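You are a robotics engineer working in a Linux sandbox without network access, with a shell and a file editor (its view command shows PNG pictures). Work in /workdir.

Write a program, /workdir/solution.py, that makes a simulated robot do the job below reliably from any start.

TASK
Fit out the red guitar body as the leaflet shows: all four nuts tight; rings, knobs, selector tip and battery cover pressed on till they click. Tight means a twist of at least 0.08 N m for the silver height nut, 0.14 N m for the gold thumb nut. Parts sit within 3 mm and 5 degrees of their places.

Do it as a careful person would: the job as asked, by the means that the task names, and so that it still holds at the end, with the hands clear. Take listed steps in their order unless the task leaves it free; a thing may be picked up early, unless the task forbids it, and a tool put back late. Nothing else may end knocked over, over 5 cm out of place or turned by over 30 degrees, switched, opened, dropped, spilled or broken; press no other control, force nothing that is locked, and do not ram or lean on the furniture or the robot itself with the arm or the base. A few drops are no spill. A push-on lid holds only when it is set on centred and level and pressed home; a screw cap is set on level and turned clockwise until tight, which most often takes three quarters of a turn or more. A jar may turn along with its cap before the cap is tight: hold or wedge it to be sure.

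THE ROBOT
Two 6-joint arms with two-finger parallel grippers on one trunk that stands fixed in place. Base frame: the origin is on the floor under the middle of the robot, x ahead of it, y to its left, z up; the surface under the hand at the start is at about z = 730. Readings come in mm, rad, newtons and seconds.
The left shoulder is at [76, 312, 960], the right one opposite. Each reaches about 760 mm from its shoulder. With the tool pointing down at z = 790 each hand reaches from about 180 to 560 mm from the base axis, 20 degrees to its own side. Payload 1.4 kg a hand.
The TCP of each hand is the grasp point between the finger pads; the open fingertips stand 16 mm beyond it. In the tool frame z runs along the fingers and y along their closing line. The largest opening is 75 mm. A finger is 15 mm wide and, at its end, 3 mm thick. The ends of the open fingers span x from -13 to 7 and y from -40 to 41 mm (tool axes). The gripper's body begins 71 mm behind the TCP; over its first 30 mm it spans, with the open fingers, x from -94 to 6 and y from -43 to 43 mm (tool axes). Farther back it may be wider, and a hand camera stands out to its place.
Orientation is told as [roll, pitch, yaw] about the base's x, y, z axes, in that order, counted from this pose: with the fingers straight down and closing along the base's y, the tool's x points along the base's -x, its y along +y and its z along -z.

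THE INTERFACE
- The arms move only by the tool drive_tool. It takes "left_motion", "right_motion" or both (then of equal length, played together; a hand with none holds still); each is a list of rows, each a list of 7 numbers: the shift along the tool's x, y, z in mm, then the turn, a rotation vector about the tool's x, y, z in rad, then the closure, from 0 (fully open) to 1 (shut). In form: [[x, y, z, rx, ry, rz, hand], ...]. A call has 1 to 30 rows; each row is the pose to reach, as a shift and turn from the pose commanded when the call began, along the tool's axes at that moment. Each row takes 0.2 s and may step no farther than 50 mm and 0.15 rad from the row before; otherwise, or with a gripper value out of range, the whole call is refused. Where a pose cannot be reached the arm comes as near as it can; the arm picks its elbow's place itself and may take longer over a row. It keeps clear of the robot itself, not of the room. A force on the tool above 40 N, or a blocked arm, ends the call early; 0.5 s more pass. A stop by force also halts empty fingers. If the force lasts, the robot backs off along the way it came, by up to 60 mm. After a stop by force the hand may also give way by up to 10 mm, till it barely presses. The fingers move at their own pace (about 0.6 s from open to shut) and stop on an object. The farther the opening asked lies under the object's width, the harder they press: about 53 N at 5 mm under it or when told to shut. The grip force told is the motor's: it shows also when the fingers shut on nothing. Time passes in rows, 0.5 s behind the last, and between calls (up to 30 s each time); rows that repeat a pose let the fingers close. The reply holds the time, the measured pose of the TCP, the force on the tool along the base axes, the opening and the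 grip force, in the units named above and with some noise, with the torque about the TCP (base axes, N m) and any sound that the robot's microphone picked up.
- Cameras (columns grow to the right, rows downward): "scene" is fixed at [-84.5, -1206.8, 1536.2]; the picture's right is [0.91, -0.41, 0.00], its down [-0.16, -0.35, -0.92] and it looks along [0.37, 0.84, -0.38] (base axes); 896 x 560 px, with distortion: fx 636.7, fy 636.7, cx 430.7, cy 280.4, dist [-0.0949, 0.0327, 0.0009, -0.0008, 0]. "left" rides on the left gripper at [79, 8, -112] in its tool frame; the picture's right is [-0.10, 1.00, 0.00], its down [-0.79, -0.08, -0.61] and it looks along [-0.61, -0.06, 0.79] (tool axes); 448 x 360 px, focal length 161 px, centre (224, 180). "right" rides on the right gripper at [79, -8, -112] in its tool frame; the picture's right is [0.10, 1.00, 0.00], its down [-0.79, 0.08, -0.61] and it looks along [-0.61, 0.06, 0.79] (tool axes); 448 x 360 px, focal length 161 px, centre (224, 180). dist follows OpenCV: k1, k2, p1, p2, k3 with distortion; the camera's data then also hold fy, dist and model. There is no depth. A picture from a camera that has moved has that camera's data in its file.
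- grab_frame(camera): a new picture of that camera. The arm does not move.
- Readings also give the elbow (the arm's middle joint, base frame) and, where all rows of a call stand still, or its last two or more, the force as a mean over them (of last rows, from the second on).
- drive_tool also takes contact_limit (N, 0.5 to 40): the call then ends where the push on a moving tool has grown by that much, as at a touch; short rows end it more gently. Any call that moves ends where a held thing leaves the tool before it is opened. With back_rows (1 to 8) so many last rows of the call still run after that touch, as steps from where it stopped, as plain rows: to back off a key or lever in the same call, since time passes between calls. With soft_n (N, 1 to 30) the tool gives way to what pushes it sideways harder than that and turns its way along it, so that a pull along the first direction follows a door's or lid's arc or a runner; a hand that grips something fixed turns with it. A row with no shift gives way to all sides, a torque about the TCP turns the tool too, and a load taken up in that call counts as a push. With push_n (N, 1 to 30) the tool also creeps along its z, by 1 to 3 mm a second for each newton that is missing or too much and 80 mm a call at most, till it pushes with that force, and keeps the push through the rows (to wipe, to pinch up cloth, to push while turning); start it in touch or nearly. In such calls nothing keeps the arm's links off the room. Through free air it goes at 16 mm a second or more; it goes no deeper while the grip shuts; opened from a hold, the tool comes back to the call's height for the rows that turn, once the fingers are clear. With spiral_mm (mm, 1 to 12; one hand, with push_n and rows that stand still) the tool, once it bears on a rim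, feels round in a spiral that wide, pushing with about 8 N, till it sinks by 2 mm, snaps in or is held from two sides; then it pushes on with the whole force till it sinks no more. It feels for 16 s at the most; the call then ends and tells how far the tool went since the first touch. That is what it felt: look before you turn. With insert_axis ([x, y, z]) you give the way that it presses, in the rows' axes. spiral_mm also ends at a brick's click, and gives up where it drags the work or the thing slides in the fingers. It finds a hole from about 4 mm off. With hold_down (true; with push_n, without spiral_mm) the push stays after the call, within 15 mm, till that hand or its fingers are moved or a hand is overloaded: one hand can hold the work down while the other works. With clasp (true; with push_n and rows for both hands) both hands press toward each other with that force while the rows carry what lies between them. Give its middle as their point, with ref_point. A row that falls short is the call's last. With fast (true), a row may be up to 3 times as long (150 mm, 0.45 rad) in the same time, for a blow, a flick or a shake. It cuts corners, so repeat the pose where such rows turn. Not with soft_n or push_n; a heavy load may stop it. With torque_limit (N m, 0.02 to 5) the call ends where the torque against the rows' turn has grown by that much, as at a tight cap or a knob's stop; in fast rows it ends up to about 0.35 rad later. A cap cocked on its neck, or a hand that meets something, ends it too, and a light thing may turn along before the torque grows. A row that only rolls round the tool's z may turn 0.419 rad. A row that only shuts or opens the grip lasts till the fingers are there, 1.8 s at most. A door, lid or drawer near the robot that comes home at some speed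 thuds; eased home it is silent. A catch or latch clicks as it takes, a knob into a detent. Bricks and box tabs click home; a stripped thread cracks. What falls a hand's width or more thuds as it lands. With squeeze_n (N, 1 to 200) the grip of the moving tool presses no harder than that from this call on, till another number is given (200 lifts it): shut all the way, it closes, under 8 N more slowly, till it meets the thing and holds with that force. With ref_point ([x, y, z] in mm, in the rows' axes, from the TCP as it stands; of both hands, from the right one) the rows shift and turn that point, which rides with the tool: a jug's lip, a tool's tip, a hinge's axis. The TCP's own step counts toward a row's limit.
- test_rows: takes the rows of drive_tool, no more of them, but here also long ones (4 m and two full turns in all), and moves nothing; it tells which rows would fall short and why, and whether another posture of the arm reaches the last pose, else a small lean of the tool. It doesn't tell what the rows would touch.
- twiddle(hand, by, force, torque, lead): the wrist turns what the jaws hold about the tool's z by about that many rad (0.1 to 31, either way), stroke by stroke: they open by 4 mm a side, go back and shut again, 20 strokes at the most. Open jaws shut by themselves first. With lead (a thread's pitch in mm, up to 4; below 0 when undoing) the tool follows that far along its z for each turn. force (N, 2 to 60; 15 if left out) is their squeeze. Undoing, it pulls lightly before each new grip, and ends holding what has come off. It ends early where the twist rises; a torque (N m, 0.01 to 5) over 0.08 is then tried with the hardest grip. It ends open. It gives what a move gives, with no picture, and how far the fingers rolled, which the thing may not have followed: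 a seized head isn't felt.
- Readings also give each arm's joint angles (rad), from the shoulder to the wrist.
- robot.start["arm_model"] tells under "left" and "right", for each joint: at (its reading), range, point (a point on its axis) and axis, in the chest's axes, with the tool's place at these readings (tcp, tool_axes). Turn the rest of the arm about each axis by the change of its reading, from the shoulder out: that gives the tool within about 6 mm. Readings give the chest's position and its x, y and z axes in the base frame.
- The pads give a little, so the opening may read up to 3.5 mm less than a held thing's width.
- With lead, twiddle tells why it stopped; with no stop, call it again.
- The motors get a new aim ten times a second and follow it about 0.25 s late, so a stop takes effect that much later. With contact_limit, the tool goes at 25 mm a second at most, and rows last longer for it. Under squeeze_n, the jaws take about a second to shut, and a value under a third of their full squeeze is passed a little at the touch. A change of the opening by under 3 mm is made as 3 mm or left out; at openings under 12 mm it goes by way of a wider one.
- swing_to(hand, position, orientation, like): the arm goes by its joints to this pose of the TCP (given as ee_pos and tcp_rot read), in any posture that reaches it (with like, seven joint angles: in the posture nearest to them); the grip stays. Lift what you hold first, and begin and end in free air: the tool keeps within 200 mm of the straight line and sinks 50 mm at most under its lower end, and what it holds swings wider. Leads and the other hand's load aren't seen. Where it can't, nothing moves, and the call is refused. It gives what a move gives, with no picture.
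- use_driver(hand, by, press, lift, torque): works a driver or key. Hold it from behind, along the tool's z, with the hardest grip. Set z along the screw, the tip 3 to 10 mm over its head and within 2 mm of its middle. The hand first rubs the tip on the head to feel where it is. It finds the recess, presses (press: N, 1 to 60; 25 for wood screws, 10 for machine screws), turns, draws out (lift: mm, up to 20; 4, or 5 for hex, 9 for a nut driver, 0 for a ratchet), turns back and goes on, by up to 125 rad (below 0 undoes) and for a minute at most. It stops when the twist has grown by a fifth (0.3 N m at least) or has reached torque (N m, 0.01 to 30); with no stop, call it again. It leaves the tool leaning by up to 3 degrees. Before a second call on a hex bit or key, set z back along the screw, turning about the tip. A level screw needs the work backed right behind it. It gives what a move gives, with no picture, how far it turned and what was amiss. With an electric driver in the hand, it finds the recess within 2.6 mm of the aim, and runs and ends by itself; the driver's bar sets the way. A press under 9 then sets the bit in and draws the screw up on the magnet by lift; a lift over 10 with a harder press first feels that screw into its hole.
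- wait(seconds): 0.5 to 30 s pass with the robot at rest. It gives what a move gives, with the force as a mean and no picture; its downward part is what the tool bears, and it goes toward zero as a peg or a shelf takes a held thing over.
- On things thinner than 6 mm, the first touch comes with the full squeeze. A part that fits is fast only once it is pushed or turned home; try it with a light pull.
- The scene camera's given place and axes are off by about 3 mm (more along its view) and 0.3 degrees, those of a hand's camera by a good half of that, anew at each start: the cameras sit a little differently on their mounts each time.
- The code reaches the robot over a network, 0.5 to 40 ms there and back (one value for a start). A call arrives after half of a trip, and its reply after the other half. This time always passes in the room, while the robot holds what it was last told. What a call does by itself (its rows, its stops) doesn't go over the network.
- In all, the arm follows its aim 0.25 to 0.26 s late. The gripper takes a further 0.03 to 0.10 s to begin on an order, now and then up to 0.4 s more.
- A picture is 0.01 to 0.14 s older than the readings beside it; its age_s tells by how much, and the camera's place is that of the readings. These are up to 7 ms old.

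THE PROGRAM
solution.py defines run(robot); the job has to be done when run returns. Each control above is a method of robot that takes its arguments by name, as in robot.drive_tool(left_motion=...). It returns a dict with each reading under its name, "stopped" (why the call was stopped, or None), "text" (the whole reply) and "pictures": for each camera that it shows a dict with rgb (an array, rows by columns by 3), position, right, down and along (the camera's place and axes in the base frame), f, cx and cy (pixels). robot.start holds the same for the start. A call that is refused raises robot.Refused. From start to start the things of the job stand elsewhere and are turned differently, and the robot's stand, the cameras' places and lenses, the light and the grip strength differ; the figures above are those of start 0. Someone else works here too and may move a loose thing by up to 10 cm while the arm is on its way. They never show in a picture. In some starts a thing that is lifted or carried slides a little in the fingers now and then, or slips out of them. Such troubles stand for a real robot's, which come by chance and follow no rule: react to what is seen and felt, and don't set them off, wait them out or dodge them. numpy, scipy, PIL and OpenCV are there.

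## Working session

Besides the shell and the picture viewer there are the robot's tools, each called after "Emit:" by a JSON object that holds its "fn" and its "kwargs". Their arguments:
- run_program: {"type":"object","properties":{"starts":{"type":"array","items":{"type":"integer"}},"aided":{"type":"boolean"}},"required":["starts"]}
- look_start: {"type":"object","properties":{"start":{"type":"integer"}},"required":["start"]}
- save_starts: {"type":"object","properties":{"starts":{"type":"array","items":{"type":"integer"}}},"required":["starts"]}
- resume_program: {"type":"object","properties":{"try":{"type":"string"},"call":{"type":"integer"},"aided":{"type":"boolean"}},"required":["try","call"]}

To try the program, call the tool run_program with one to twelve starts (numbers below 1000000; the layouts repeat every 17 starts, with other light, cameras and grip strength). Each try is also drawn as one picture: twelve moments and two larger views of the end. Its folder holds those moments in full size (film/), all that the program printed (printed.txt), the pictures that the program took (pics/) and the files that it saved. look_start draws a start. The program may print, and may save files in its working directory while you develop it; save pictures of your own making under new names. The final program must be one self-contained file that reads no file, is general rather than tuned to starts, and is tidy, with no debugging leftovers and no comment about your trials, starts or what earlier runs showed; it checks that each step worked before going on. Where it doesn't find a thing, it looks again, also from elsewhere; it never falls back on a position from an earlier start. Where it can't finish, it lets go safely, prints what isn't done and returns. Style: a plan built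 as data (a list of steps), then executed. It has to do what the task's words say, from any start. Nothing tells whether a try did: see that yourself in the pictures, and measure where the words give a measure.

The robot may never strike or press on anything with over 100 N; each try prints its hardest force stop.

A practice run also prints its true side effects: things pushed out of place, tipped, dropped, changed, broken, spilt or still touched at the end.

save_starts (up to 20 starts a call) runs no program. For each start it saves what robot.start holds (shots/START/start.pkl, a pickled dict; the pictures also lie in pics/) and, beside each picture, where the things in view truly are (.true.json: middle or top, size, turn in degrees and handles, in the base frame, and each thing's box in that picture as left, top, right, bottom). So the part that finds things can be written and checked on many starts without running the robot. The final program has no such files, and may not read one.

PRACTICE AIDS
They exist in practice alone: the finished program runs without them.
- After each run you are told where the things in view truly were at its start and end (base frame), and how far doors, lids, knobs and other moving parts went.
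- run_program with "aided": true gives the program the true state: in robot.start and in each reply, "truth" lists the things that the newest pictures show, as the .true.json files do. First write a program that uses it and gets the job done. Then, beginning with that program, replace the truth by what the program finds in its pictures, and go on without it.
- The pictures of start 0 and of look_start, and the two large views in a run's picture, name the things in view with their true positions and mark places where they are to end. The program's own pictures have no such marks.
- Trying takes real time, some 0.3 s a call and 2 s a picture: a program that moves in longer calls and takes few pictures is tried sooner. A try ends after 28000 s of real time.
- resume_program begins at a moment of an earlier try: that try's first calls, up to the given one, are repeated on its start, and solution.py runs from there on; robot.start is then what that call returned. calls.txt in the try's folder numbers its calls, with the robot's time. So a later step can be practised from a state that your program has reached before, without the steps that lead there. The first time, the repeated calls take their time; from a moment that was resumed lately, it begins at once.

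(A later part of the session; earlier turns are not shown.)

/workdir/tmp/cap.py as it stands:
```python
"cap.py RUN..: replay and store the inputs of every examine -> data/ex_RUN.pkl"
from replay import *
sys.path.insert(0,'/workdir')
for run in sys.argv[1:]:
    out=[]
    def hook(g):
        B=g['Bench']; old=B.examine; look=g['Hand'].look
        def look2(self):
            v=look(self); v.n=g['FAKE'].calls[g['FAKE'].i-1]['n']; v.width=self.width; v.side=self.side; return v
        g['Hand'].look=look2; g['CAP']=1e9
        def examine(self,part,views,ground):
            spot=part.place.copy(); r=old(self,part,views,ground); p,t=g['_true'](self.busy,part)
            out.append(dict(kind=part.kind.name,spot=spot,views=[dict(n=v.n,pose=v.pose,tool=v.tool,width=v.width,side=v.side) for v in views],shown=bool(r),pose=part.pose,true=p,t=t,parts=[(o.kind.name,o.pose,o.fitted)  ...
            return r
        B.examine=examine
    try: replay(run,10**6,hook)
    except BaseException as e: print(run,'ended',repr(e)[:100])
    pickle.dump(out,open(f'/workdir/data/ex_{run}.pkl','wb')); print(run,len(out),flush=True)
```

```bash
cd /workdir && ps aux | grep -E "net.py|cap.py" | head; tail -3 tmp/net4.log; tail -5 tmp/cap.log; wc -l dev/*.py; cat b.sh r.sh
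```

```text
agent    10281  0.0  0.0   4328  2684 ?        S    01:17   0:00 grep -E net.py|cap.py
100 8s loss 0.0695 up 0.132 [0.99 0.8  0.54 0.84 0.72 0.89 0.89 0.77 0.84 0.67 0.75 0.8  0.54 0.68]
The guitar is fitted out.
028_start85 46
FAILED control plate
The guitar is fitted out.
028_start88 75
   243 dev/10_geom.py
   158 dev/20_shapes.py
   200 dev/25_kinds.py
   138 dev/30_fit.py
   189 dev/40_arm.py
   259 dev/45_hand.py
    74 dev/50_body.py
   216 dev/55_plan.py
   214 dev/60_see.py
   544 dev/70_act.py
    81 dev/80_job.py
   835 dev/95_weights.py
    28 dev/base0.py
    73 dev/base1.py
    25 dev/kin0.py
  3277 total
#!/bin/bash
cd /workdir && python3 build.py exp/rec.py exp/full.py ${1:+exp/$1.py} && python3 -c "exec(open('solution.py').read())"
#!/bin/bash
cd /workdir; export OMP_NUM_THREADS=1 OPENBLAS_NUM_THREADS=1 PYTHONPATH=/workdir:/workdir/tmp:$PYTHONPATH; exec python3 "$@"
```

```bash
cd /workdir && cat dev/45_hand.py
```

```text
# ---------------------------------------------------------------- driving a hand

SAFE_Z = 56.0  # over the body's top face, nothing of the job stands this high
PARKED = np.array([-0.75, 0.05, 1.75, 1.35, 1.57, 0.0])
SHAKE = np.array([1, 1, -1, 1, 1, 1])  # the joints swing so that they move the tool little
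MILD = np.repeat([1.15, -1.05, 0.92, -0.8], 2)  # a shake's rows, in shares of the joints' friction
THOROUGH = np.repeat([1.35, -1.24, 1.13, -1.02, 0.91, -0.8], 2)
HAND_CORNERS = np.array([[x, y, z] for x, z in ((7, 16), (-6, 16), (-94, -71), (100, -100)) for y in (-40, 40)], float)


class Trouble(Exception):
    """A step did not go as it should."""


class Hand:
    """One arm with its gripper and camera. Poses are the true ones, in the guitar body's frame."""

    def __init__(self, robot, side):
        self.robot, self.side = robot, side
        self.geometry = Geometry(robot.start, side)
        self.chain = self.geometry.chain
        self.opening, self.load = FULL_OPENING, None
        self.hold = self.grasp = None  # the load's pose in the tool's frame: as last seen, and as it was taken
        self.clicks, self.ground = 0, None
        self.bias = np.eye(4)  # what the last picture added to the pose that the geometry gives
        self.take(robot.start)
        self.aim, self.trim, self.backlash = self.q, np.zeros(6), 0.0

    def take(self, reply):
        self.reply = reply
        self.q = self.chain.inverse(read_pose(reply, self.side))
        self.width = reply[self.side + "_width"]
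        self.listen(reply)

    def listen(self, reply):
        self.clicks += bool(re.search("heard:.*(snap|click)", reply.get("text", "")))
        note(tag="text", text=extra(reply.get("text", "")))

    @property
    def lag(self):
        """How far each joint trails its command; for the first, to which side its play is taken up."""
        return np.r_[self.backlash, (self.aim - self.q)[1:]]

    @property
    def lead(self):
        """What has to be added to the joints' commands so that they rest where they should."""
        return self.trim - DROOP * self.chain.gravity(self.q) / STIFFNESS

    @property
    def pose(self):
        return self.bias @ self.geometry.tool(self.q, self.lag)

    @property
    def shoulder(self):
        return apply(inv(self.geometry.body), self.chain.shoulder)

    def joints(self, goal):
        """The joint angles for a pose; at the end of the arm's reach the tool leans a little to get there."""
        axis = unit(cross(goal[:3, 3] - self.shoulder, Z))
        for lean in np.arange(0, 0.3, 0.005):
            q = self.geometry.joints(inv(self.bias) @ nudge(goal, np.r_[0, 0, 0, lean * axis]))
            if q[2] > 0.49 and self.chain.room(q) > -0.1:
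                return np.clip(q, self.chain.low + 0.035, self.chain.high - 0.035)
        raise Trouble("a pose was out of reach")

    def play(self, path, **options):
        """Run through these joint angles, one a row. False if the robot stopped on the way."""
        closure = 1 - self.opening / FULL_OPENING
        for i in range(0, len(path), 24):
            back = inv(self.chain.forward(self.aim))
            steps = [back @ self.chain.forward(q) for q in path[i:i + 24]]
            rows = [[*T[:3, 3].tolist(), *rotvec(T[:3, :3]).tolist(), closure] for T in steps]
            self.take(self.robot.drive_tool(**{self.side + "_motion": rows}, **options))
            self.aim = path[i + len(rows) - 1]
            self.backlash = np.interp(self.aim[0] - self.q[0], [-0.005, -0.003, 0.003, 0.005], [-0.006, 0, 0, 0.006])
            if self.reply["stopped"] or "out of reach" in self.reply["text"]:
                self.relax()
                return False
        return True

    def relax(self):
        """Command the pose that the hand is in, so that it presses on nothing."""
        self.aim, side = self.q, self.side
        with contextlib.suppress(self.robot.Refused):
            self.take(self.robot.swing_to(hand=side, position=self.reply[side + "_ee_pos"],
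                                          orientation=self.reply[side + "_tcp_rot"],
                                          like=self.reply[side + "_joint angles"]))

    def grip(self, opening, **options):
        self.opening = float(np.clip(opening, 0, FULL_OPENING))
        return self.play([self.aim], **options)

    def paced(self, path, step=40.0, turn=0.11):
        """Rows along a path of joint angles from the present aim, with a gentle start and end."""
        path = np.array([self.aim, *path])
        poses = [self.chain.forward(q) for q in path]
        moves = np.array([twist_to(a, b) for a, b in zip(poses, poses[1:])])
        cost = np.maximum(np.linalg.norm(moves[:, :3], axis=1) / step, np.linalg.norm(moves[:, 3:], axis=1) / turn)
        done = np.r_[0, np.cumsum(cost + 1e-6)]
        n = int(np.ceil(done[-1])) + 1
        share = np.cumsum(np.minimum(np.minimum(np.arange(n) + 0.5, n - 0.5 - np.arange(n)), 1))
        return list(np.array([np.interp(share / share[-1] * done[-1], done, column) for column in path.T]).T)

    def line(self, start, goal, n=6):
        twist = twist_to(start, goal)
        return [self.joints(nudge(start, twist * t)) for t in np.linspace(0, 1, n + 1)[1:]]

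    def lowest(self, T):
        points = HAND_CORNERS if self.load is None else np.vstack([HAND_CORNERS, apply(self.hold, self.load.kind.corners)])
        return apply(T, points)[:, 2].min()

    def headroom(self, T, floor=SAFE_Z):
        """How far the hand at this pose stays over a floor and over the things that stand fixed on the bench."""
        above = self.ground.clearance(self.geometry, T[None], self.opening)[1, 0] if self.ground else np.inf
        return min(self.lowest(T) - floor, above)

    def travel(self, goal, rest=2):
        """Go through free air, high over the work; the goal is a pose or joint angles."""
        far = goal.ndim == 1 or np.linalg.norm(twist_to(self.pose, goal) * [1, 1, 0, 60, 60, 60]) > 30
        if far:
            self.bias = np.eye(4)
        end, path = goal if goal.ndim == 1 else self.joints(goal), []
        for q in np.linspace(self.aim, end, 13 * far):
            T = self.geometry.tool(q)
            with contextlib.suppress(Trouble):
                path.append(q if self.headroom(T) > 0 else self.joints(raised(T, -self.headroom(T))))
        if not self.play(self.paced(path + [end]) + [end] * rest):
            raise Trouble("the arm was stopped on its way")
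        if far and rest:
            self.relax()

    def rise(self, height):
        self.glide(raised(self.pose, height), shake=(), step=8)

    def glide(self, goal, force=None, shake=MILD, step=5.0):
        """Go straight to a pose, leading each joint by its friction, and shake the joints to rest on it; gives the miss."""
        start = self.pose
        way = twist_to(start, goal)
        n = int(max(np.linalg.norm(way[:3]) / step, np.linalg.norm(way[3:]) / 0.06)) + 1
        line = np.array([self.q, *self.line(start, goal, n)])
        friction = self.chain.friction(line[-1])
        path = list(line[1:] + friction * np.clip(np.diff(line, axis=0) * n / 0.002, -1, 1))
        path += [line[-1] + share * SHAKE * friction for share in (*shake, 0)] if len(shake) else path[-1:] * 2
        if not self.play(self.in_rows(np.array(path) + self.lead + (0 if force is None else self.strain(force)))):
            raise Trouble("the hand was stopped")
        return twist_to(goal, self.pose)

    def settle(self, goal, within=0.8):
        """Come to rest on a pose in free air, learning what the joints fall short by."""
        for slack in (1, 1.15, 1.3, 1.5, 2):
            miss = self.glide(goal, shake=THOROUGH, step=10)
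            limit = 0.5 * self.chain.friction(self.q)
            self.trim = np.clip(self.trim + 0.2 * (self.joints(goal) - self.q), -limit, limit)
            if np.linalg.norm(miss[:3] * [1, 1, 0.4]) < slack * within:
                break

    def come_down(self, goal, height, within):
        """Go down to a pose from over it, anew if the hand misses it; gives the miss."""
        for attempt in range(4):
            if attempt or np.linalg.norm(twist_to(goal, self.pose) * [1, 1, 0, 40, 40, 40]) > 2 * within:
                self.settle(raised(goal, height), within)
            miss = self.glide(goal)[:3]
            if np.linalg.norm(miss) > within + 0.5:
                miss = self.glide(goal, shake=1.15 * MILD)[:3]
            if np.linalg.norm(miss) < within + 1.5:
                break
        return miss

    def rates(self):
        """How the TCP moves with each joint."""
        return self.geometry.body[:3, :3].T @ self.chain.jacobian(self.q)[:3]

    def dip(self, depth):
        """Go down (or up) a little by the shoulder alone, which alone keeps its line in spite of the friction."""
        turn, aim = -depth / self.rates()[2, 1], self.aim.copy()
        aim[1] = (self.q + self.lead + np.sign(turn) * self.chain.friction(self.q))[1]
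        if not self.play([aim + share * turn * np.eye(6)[1] for share in np.linspace(0, 1, int(abs(depth) / 2.5) + 2)]):
            raise Trouble("the hand was stopped")

    def over(self, goal, height):
        """The pose from which a dip by this height ends on the goal."""
        way = self.rates()[:, 1]
        return frame(goal[:3, 3] + way * height / way[2], goal[:3, :3])

    def circle(self, start, centre, turn, force=0.0):
        """Turn the tool about the upright line through the centre; gives the twist that it is left with."""
        n = int(abs(turn) / 0.11) + 1
        line = np.array([self.joints(about(centre, t) @ start) for t in np.linspace(0, turn, n + 1)])
        friction = np.array([self.chain.friction(q) for q in line])
        path = line + friction * np.clip(np.gradient(line, axis=0) * n / abs(turn) / 0.04, -1, 1) + self.lead
        if force:
            path += [self.strain(-force * Z, apply(inv(start), centre), q) for q in line]
        if not self.play(self.in_rows([*path, path[-1]])):
            raise Trouble("the hand was stopped in a turn")
        return self.reply[self.side + "_wrist_torque"][2]

    def wiggle(self, force=2.0, size=3.0, rows=12):
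        """Push down with the shoulder and the elbow, and stir the wrist so that the load slides into a hole."""
        strain, friction = self.strain(-force * Z), self.chain.friction(self.q)
        aim = self.q + self.lead + strain + friction * np.sign(strain) * [0, 1, 0, 0, 0, 0]
        turns = np.arange(rows) * np.pi / 2.5
        stir = size * np.sin(np.linspace(0.5, np.pi, rows))[:, None] ** 0.5 * 0.8 * friction
        stir *= np.c_[np.zeros((rows, 3)), np.cos(turns), np.sin(turns), 0.7 * np.cos(1.6 * turns)]
        self.play(self.in_rows(aim + stir))

    def strain(self, force, point=None, q=None):
        """How far each joint's command has to lead so that a point of the tool pushes with this force."""
        q = self.q if q is None else q
        point = point if point is not None else np.zeros(3) if self.load is None else self.hold[:3, 3]
        jacobian = self.chain.jacobian(q, apply(self.chain.forward(q), point))[:3]
        return jacobian.T @ (self.geometry.body[:3, :3] @ force) / (1000 * STIFFNESS)

    def press(self, force, point=None):
        """Push straight down with a force that grows and fades; gives the force that was read."""
        rest, strain = self.q + self.lead, self.strain(-force * Z, point)
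        if not self.play(self.in_rows([rest + strain * s for s in (*np.linspace(0, 1, 7)[1:], 1, 1)])):
            return np.inf
        felt = np.linalg.norm(self.reply[self.side + "_ft_force"])
        say(f"    press {force} {reading(self)}")
        self.play(self.in_rows([rest + strain * s for s in (0.7, 0.35, 0, 0)]))
        return felt

    def in_rows(self, path):
        """The path, with steps that are too long for a row cut up."""
        rows, last = [], self.aim
        for q in path:
            move = twist_to(self.chain.forward(last), self.chain.forward(q))
            n = int(max(np.linalg.norm(move[:3]) / 42, np.linalg.norm(move[3:]) / 0.13)) + 1
            rows += list(np.linspace(last, q, n + 1)[1:])
            last = q
        return rows

    def look(self):
        reply = self.robot.grab_frame(camera=self.side)
        picture = reply["pictures"][self.side]
        self.listen(reply)
        self.bias = np.eye(4)
        T = self.pose
        pieces = hand_pieces(self.width) + ([(self.load.kind.shape, self.hold)] if self.load else [])
        view = View(picture, T @ self.geometry.mount, [(shape, T @ local) for shape, local in pieces])
        view.tool = T
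        return view

    def gaze(self, target, distance, tilt, turn=0.0, lean=0.0):
        """The tool pose from which the camera sees the target clear of the fingers."""
        out = target - self.shoulder
        R = rot(np.arctan2(out[1], out[0]) * Z) @ rot(lean * X) @ rot(-tilt * Y) @ rot(turn * Z) @ DOWN
        return frame(target - R @ (self.geometry.mount[:3, 3] + distance * unit(np.array([-0.17, 0, 1]))), R)

    def reachable_gaze(self, target, distance, tilt=0.0, turn=0.0, lean=0.0, floor=SAFE_Z):
        """The gaze nearest to the one asked that the arm can take, or None."""
        for more in (0, 0.15, -0.15, 0.3, -0.3, 0.45, 0.6, 0.75, 0.9):
            for farther in (0, 25, 50, 80):
                T = self.gaze(target, distance + farther, tilt + more, turn, lean)
                if self.chain.room(self.geometry.rough_joints(T)) > 0.08 and self.headroom(T, floor) > 0:
                    return T
        return None
```

```bash
cd /workdir && sed -n 1,330p dev/70_act.py
```

```text
# ---------------------------------------------------------------- handling the parts

HOVER = 42.0  # how far over a grasp the hand takes its last look
NUT_TURNS = 6  # from the first thread to the stop
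FREE_TWIST = 0.17  # about the most (N m) that the joints' friction adds to the twist that is read
SIDE_VIEWS = ((-30, 0, 230, 0.3, 0.9, 0), (-60, 0, 210, 0.1, 1.5, 0.3), (0, -30, 210, 0.6, 0.4, -0.3),
              (-40, 0, 200, 0, -0.5, 0.3), (-30, 0, 220, 0.4, -1.4, -0.1), (-60, -20, 190, 0.7, -0.3, 0.1))
SURVEY = ((0, -190), (220, -140), (430, -140), (430, 90), (240, 90), (60, 140))  # mirrored for the left hand


class Bench:
    """The two hands, what is known of the parts, and the skills to handle them."""

    def __init__(self, robot):
        self.hands = [Hand(robot, side) for side in ("left", "right")]
        self.parts, self.busy, self.chart, self.bare = [], None, None, Ground([])
        self.body_marks = {name: (shape, np.eye(4)) for name, shape in {**POCKETS, "posts": POSTS}.items()}
        self.fixed_marks = [(BOARD_EDGE, np.eye(4)), *self.body_marks.values()]
        self.shift = np.eye(4)  # how far the body has moved between its pegs
        self.trying, self.failed = None, []  # tool poses
        self.doubts = []  # the kinds and places that a close look did not bear out

    @property
    def clicks(self):
        return sum(hand.clicks for hand in self.hands)

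    def ground(self, part):
        """Everything but this part and what else it may have been taken for."""
        return Ground([other for other in self.parts if other is not part and (
            other.fitted or np.linalg.norm(other.place - part.place) > 0.6 * (other.kind.girth + part.kind.girth))], self.failed)

    def loosen(self, shift):
        for hand in self.hands:
            hand.geometry.loosen(shift)

    def use(self, hand):
        """Get the other hand out of the way."""
        if self.busy not in (None, hand):
            self.busy.travel(PARKED, 0)
        self.busy = hand

    # Looking

    def screens(self):
        return FIXTURES + [(part.kind.shape, part.pose) for part in self.parts if part.fitted]

    def look(self, hand):
        """A picture that puts the hand into the frame of the board."""
        view = hand.look()
        learn_from(hand, view, self.fixed_marks, self.screens())
        return view

    def look_at_body(self, hand):
        """A picture that puts the hand into the frame of the body."""
        view = hand.look()
        found = learn_from(hand, view, list(self.body_marks.values()), self.screens(), self.shift, BODY_PLAY)
        if found is not None:
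            self.shift = levelled(found, 0)
        return view

    def watch(self, hand, keep=None):
        """Look, and bring the list of the loose parts, but for one to keep, in line with what is seen."""
        view = self.look(hand)
        self.chart.add(view, self.screens())
        earlier, self.parts = self.parts, [part for part in self.parts if part.fitted or part is keep]
        for kind in KINDS:
            taken = [part.place for part in self.parts if part.kind is kind]
            spare = min(2, sum(other is kind for other, _ in self.doubts))
            for spot in self.chart.spots(kind, taken, kind.count - len(taken) + spare):
                same = [part for part in earlier if part.kind is kind and part not in self.parts
                        and np.linalg.norm((part.place - spot)[:2]) < 14 + 0.3 * kind.radius]
                part = same[0] if same else Part(kind, resting(kind, np.eye(3), spot))
                distance = np.linalg.norm(view.eye - spot)
                if distance < min(0.75 * part.seen_at, 330) and view.shows(spot[None] + 7 * Z, 12)[0]:
                    part.pose, part.seen_at = locate(kind, [view], self.bare, spot, False)[1], distance
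                self.parts.append(part)
        return view

    def face(self, hand, target, distance, *angles, floor=SAFE_Z):
        """Turn a hand's camera on a spot; False if the arm can't."""
        goal = hand.reachable_gaze(np.array(target, float), distance, *angles, floor=floor)
        if goal is not None:
            self.use(hand)
            hand.opening = FULL_OPENING
            hand.travel(goal, 4)
        return goal is not None

    def watch_spot(self, hand, *how, **options):
        return self.watch(hand) if self.face(hand, *how, **options) else None

    def survey(self, hand, turn=0.0):
        for x, y in SURVEY:
            self.watch_spot(hand, (-hand.chain.mirror * x, y, BOARD_Z - BODY_Z), 240, 0.1, turn)

    def start_up(self):
        """Let each arm learn where it truly is over the body, and find the parts."""
        for hand in sorted(self.hands, key=lambda hand: hand.q[0]):
            hand.travel(PARKED, 0)
        for hand in self.hands:
            self.use(hand)
            hand.relax()
            hand.geometry.fit_mount([hand.robot.start["pictures"][hand.side]], FULL_OPENING)
            find_body(hand, self.fixed_marks)
            hand.ground, self.chart = self.bare, self.chart or Chart(self.bare, hand.geometry.body)
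            for x, y, *how in SIDE_VIEWS:
                self.watch_spot(hand, (x, y, 0), *how)
            self.survey(hand)
        del self.fixed_marks[1:]
        self.loosen(0)

    def nearest_hand(self, place):
        return min(self.hands, key=lambda hand: np.linalg.norm(place - hand.shoulder) - 60 * (hand is self.busy))

    def find(self, kind, near=None):
        """A loose part of this kind; if none is known, the bench is searched again from other sides."""
        def doubts(part):
            return sum(other is kind and np.linalg.norm(place - part.place) < 30 for other, place in self.doubts)

        for turn in (0.9, -0.9, 0.0, None):
            loose = [part for part in self.parts if part.kind is kind and not part.fitted and doubts(part) < 4]
            if loose:
                return min(loose, key=lambda part: doubts(part) + (0 if near is None else min(np.linalg.norm(part.place - near) / 60, 1.5)))
            if turn is not None:
                say(f"  searching for the {kind.name}")
                self.chart.weight *= 0.1
                self.doubts = []
                for hand in sorted(self.hands, key=lambda hand: hand is not self.busy):
                    self.watch_spot(hand, (-40, 0, 0), 220, 0.1, turn)
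                    self.survey(hand, turn)
        raise Trouble(f"no {kind.name} was found")

    def examine(self, part, views, ground):
        """Find a loose part's pose in these views; False unless they all show it there."""
        kind = part.kind
        pose = locate(kind, views, ground, part.place)[1]
        likeness = np.array([Likeness(kind, [view], pose[:3, 3]).of(pose) for view in views])
        edges = np.array([fit([view], kind.shape, pose, spread(0.5, 0.01), (2,)).score for view in views])
        shown = ((likeness > max(0.15, 0.3 * likeness.max())) | (edges > 0.5)).all()
        shown &= (likeness + 2 * np.maximum(edges - 0.6, 0)).max() > 0.15
        part.pose, part.seen_at = (pose, 0) if shown else (part.pose, 200)
        say(f"  seen {likeness.round(2).tolist()} {edges.round(2).tolist()} {pose[:3, 3]} T{np.degrees(angle(pose[:3, 2], Z)):.0f} {against_truth(self.busy, Part(kind, pose))}")
        return shown

    # Taking and setting down

    def sight(self, step, goal, near, move_cost):
        """Look at a loose part from aside and from over it; gives the part and the move that takes it."""
        kind, hand, blocked = step.kind, None, 0
        for turn in (0.8, -0.8, 0.0) * 3:
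            part = self.find(kind, near)
            if hand is None or np.linalg.norm(part.place - near) > 60:
                hand = self.nearest_hand(part.place)
            near, move = part.place, None
            views = [self.watch_spot(hand, near, 175, 0.0, turn, floor=near[2] + 45)]
            if views[0] is None:
                self.chart.forget(kind, near, kind.radius + 20)
                self.parts.remove(part)
            for _ in range(4):
                ground, planned = self.ground(part), part.pose
                if part not in self.parts:
                    break
                if not self.examine(part, views[-3:], ground):
                    if len(views) == 1 or not self.examine(part, views[-1:], ground):
                        self.doubts.append((kind, near))
                        break
                    del views[:-1]
                pose = kind.nearest(part.pose, planned)
                if move and apart(pose, planned, 25) < 2.5:
                    part.pose, move.tool = pose, pose @ inv(planned) @ move.tool
                    return part, move
                earlier, move = move, plan_move(self.hands, ground, part, step, goal, hand, move_cost)
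                if move is None:
                    blocked += 1
                    if blocked % 2 == 0:
                        near = self.slide(part)
                    break
                if move.hand is not hand:
                    hand = move.hand
                    break
                if earlier and apart(earlier.tool, move.tool) < 20:
                    return part, move
                hand.opening, self.trying = ground.opening(hand.geometry, move.tool, move.width), move.tool
                hand.travel(raised(move.tool, HOVER), 3)
                views.append(self.watch(hand, part))
        raise Trouble(f"no way was found to take the {kind.name}")

    def touch(self, hand, tool, look):
        """Set shut fingers on a thing."""
        self.use(hand)
        hand.opening, self.trying = 0.0, tool
        hand.travel(raised(tool, HOVER), 3)
        look(hand)
        hand.settle(raised(tool, 12), 1.5)
        hand.glide(tool)

    def slide(self, part):
        """Draw a part that can't be taken where it lies over the bench; gives where it should be then."""
        ground = self.ground(part)
        shift = plan_slide(self.hands, ground, part)
        if shift is None:
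            raise Trouble(f"there is no room to take the {part.kind.name}")
        _, hand, tool = plan_touch(self.hands, ground, top_of(part), shift)
        say(f"  slide by {shift} {hand.side} tilt {np.degrees(angle(tool[:3, 2], -Z)):.0f}")
        self.touch(hand, tool, self.look)
        for share in np.linspace(0, 1, int(np.linalg.norm(shift) / 40) + 2):
            miss = hand.glide(frame(share * shift) @ tool, 4 * (0.5 * unit(share * shift) - Z), shake=())
            say(f"    miss {miss[:3]} {reading(hand)}")
        hand.rise(HOVER)
        self.chart.forget(part.kind, part.place, part.kind.radius + 25)
        self.parts.remove(part)
        self.watch_spot(hand, part.place + shift, 230)
        return part.place + shift

    def pick(self, part, move):
        hand, self.trying = move.hand, move.tool
        hand.opening = self.ground(part).opening(hand.geometry, move.tool, move.width)
        miss = hand.come_down(move.tool, 20, 1.5)
        say(f"  {hand.side} tilt {np.degrees(angle(move.tool[:3, 2], -Z)):.0f} final {move.final} opening {hand.opening:.0f} miss {miss[:3]}")
        if np.linalg.norm(miss) > 4:
            raise Trouble(f"the fingers did not get round the {part.kind.name}")
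        hand.grip(0, squeeze_n=200)
        say(f"  width {hand.width} of {move.width}")
        if not -3.6 < hand.width - move.width < 2.5 or hand.width < 1:
            raise Trouble(f"the {part.kind.name} did not lie between the fingers as planned")
        hand.load, hand.hold = part, inv(move.tool) @ part.pose
        hand.hold[::2, 3] = (inv(hand.pose) @ part.pose)[::2, 3]
        hand.grasp = hand.hold
        self.chart.forget(part.kind, part.place, part.kind.radius + 25)
        hand.rise(35)
        self.trying = None
        self.refit_load(hand, self.look(hand))

    def refit_load(self, hand, view):
        """Bring the hold up to date with a picture; gives how far the load has moved in the fingers."""
        part, start, R = hand.load, view.tool @ hand.hold, view.tool[:3, :3]
        sight = unit(start[:3, 3] - view.eye)
        cov = in_axes(R, spread([1.2, 0.5, 1.2], [0.01, 0.02, 0.015]))
        cov[:3, :3] -= 0.9 * np.outer(cov[:3, :3] @ sight, cov[:3, :3] @ sight) / (sight @ cov[:3, :3] @ sight)
        result = fit([view], part.kind.shape, start, cov, (4, 3, 2), view.tool @ hand.grasp)
        likeness, steps = Likeness(part.kind, [view], start[:3, 3]), RANDOM.normal(size=(300, 2))
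        slid = evolve(likeness, Rotation.from_rotvec(steps[:, :1] * 0.15 * R[:, 1]).as_matrix() @ start[:3, :3],
                      start[:3, 3] + steps[:, 1:] * 4 * Z, 1.5 * Z, 0.06 * R[:, 1], (1.2, 1.2, 0.5, 0.5, 0.5), along=True)
        other = fit([view], part.kind.shape, slid, cov, (2, 2))
        gain = likeness.of(other.pose) - likeness.of(result.pose)
        if gain > 0.15 and other.score > result.score + 0.08:
            result, hand.grasp = other, inv(view.tool) @ other.pose
        moved = apart(start, result.pose, part.kind.radius)
        note(tag="load", twist=twist_to(hand.hold, inv(view.tool) @ result.pose), score=result.score, pose=result.pose, view=view.pose, kind=part.kind.name)
        if result.score > 0.3:
            hand.hold = inv(view.tool) @ result.pose
        part.pose = view.tool @ hand.hold
        say(f"    load {result.score:.2f} value {likeness.of(result.pose):.2f} gain {gain:.2f} moved {moved:.1f} {against_truth(hand, part)}")
        return moved

    def put(self, hand, target):
        """Set the load down on the bench, aslant if it has to be and will fall upright."""
        part = hand.load
        kind, ground = part.kind, self.ground(part)
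        spot = np.r_[target[:2, 3], ground.height(target[:2, 3])]
        slants = np.linspace(-1, 1, 17) * kind.topple * (target[2, 2] > 0.9)
        turns = [target @ alike @ frame(R=rot(slant * hand.hold[1, :3])) for slant in slants for alike in kind.alike]
        tools = np.array([resting(kind, T[:3, :3], spot) for T in turns]) @ inv(hand.hold)
        cost, lift = pose_costs(hand, ground, tools, hand.width, 4, spare=0.02)
        cost += 5 * np.abs(slants).repeat(len(kind.alike))
        if not np.isfinite(cost.min()):
            raise Trouble(f"the {kind.name} can't be set down in this hold")
        tool = raised(tools[cost.argmin()], lift[cost.argmin()])
        self.trying = tool
        hand.travel(raised(tool, 28), 1)
        hand.settle(raised(tool, 14), 2.5)
        miss = hand.glide(tool)
        say(f"  put at {spot} tilt {np.degrees(angle(tool[:3, 2], -Z)):.0f} slant {np.degrees(slants[cost.argmin() // len(kind.alike)]):.0f} lift {lift[cost.argmin()]:.1f} miss {miss[:3]}")
        if miss[2] > 6:
            hand.rise(HOVER)
            raise Trouble(f"something was in the way of setting the {kind.name} down")
        part.pose, part.seen_at, self.trying = resting(kind, target[:3, :3], spot), np.inf, None
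        self.let_go(hand)
        self.chart.expect(part)
        hand.rise(HOVER)
        self.watch(hand)
        return spot

    def let_go(self, hand):
        part, hand.load = hand.load, None
        for opening in (hand.width + 5, self.ground(part).opening(hand.geometry, hand.pose, hand.width + 1)):
            hand.grip(opening)

    def fetch(self, step, goal):
        """Take a part in a hold in which it can be fitted, setting it down between holds if need be; gives the hand."""
        near = None
        for moves in range(7):
            part, move = self.sight(step, goal, near, MOVE_COST * (1 + moves))
            self.pick(part, move)
            if move.final:
                return move.hand
            near = self.put(move.hand, move.target)
        raise Trouble(f"no good hold of the {step.kind.name} was found")

    def recover(self):
        """After a trouble, rise clear, and set a part that is still held down on the bench."""
        hand = self.busy
        hand.relax()
        self.loosen(1.5)
        if hand.load and hand.width < 1:
            say("  lost the load")
            self.parts.remove(hand.load)
            hand.load = None
        elif self.trying is not None:
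            self.failed.append(self.trying)
        place, self.trying = hand.pose[:3, 3], None
        if hand.load is None and hand.opening == 0:
            hand.grip(hand.width + 2 * LEAST_ROOM, squeeze_n=200)
        with contextlib.suppress(Trouble):
            hand.rise(max(-hand.headroom(hand.pose), 5))
        if hand.load is None:
            self.watch_spot(hand, [*place[:2], BOARD_Z - BODY_Z], 230)
            return
        self.refit_load(hand, self.look(hand))
        targets = self.ground(hand.load).rests(hand.load.kind, hand.geometry.body)
        for target in sorted(targets, key=lambda T: np.linalg.norm(T[:3, 3] - place) - 300 * T[2, 2]):
            with contextlib.suppress(Trouble):
                if hand.load:
                    self.put(hand, target)

    # Fitting

    def refit_base(self, hand, view, part):
        cov = spread([1.0, 1.0, 0.3], [0.003, 0.003, 0.02]) + hand.geometry.doubt(hand.q, hand.lag, part.place)
```

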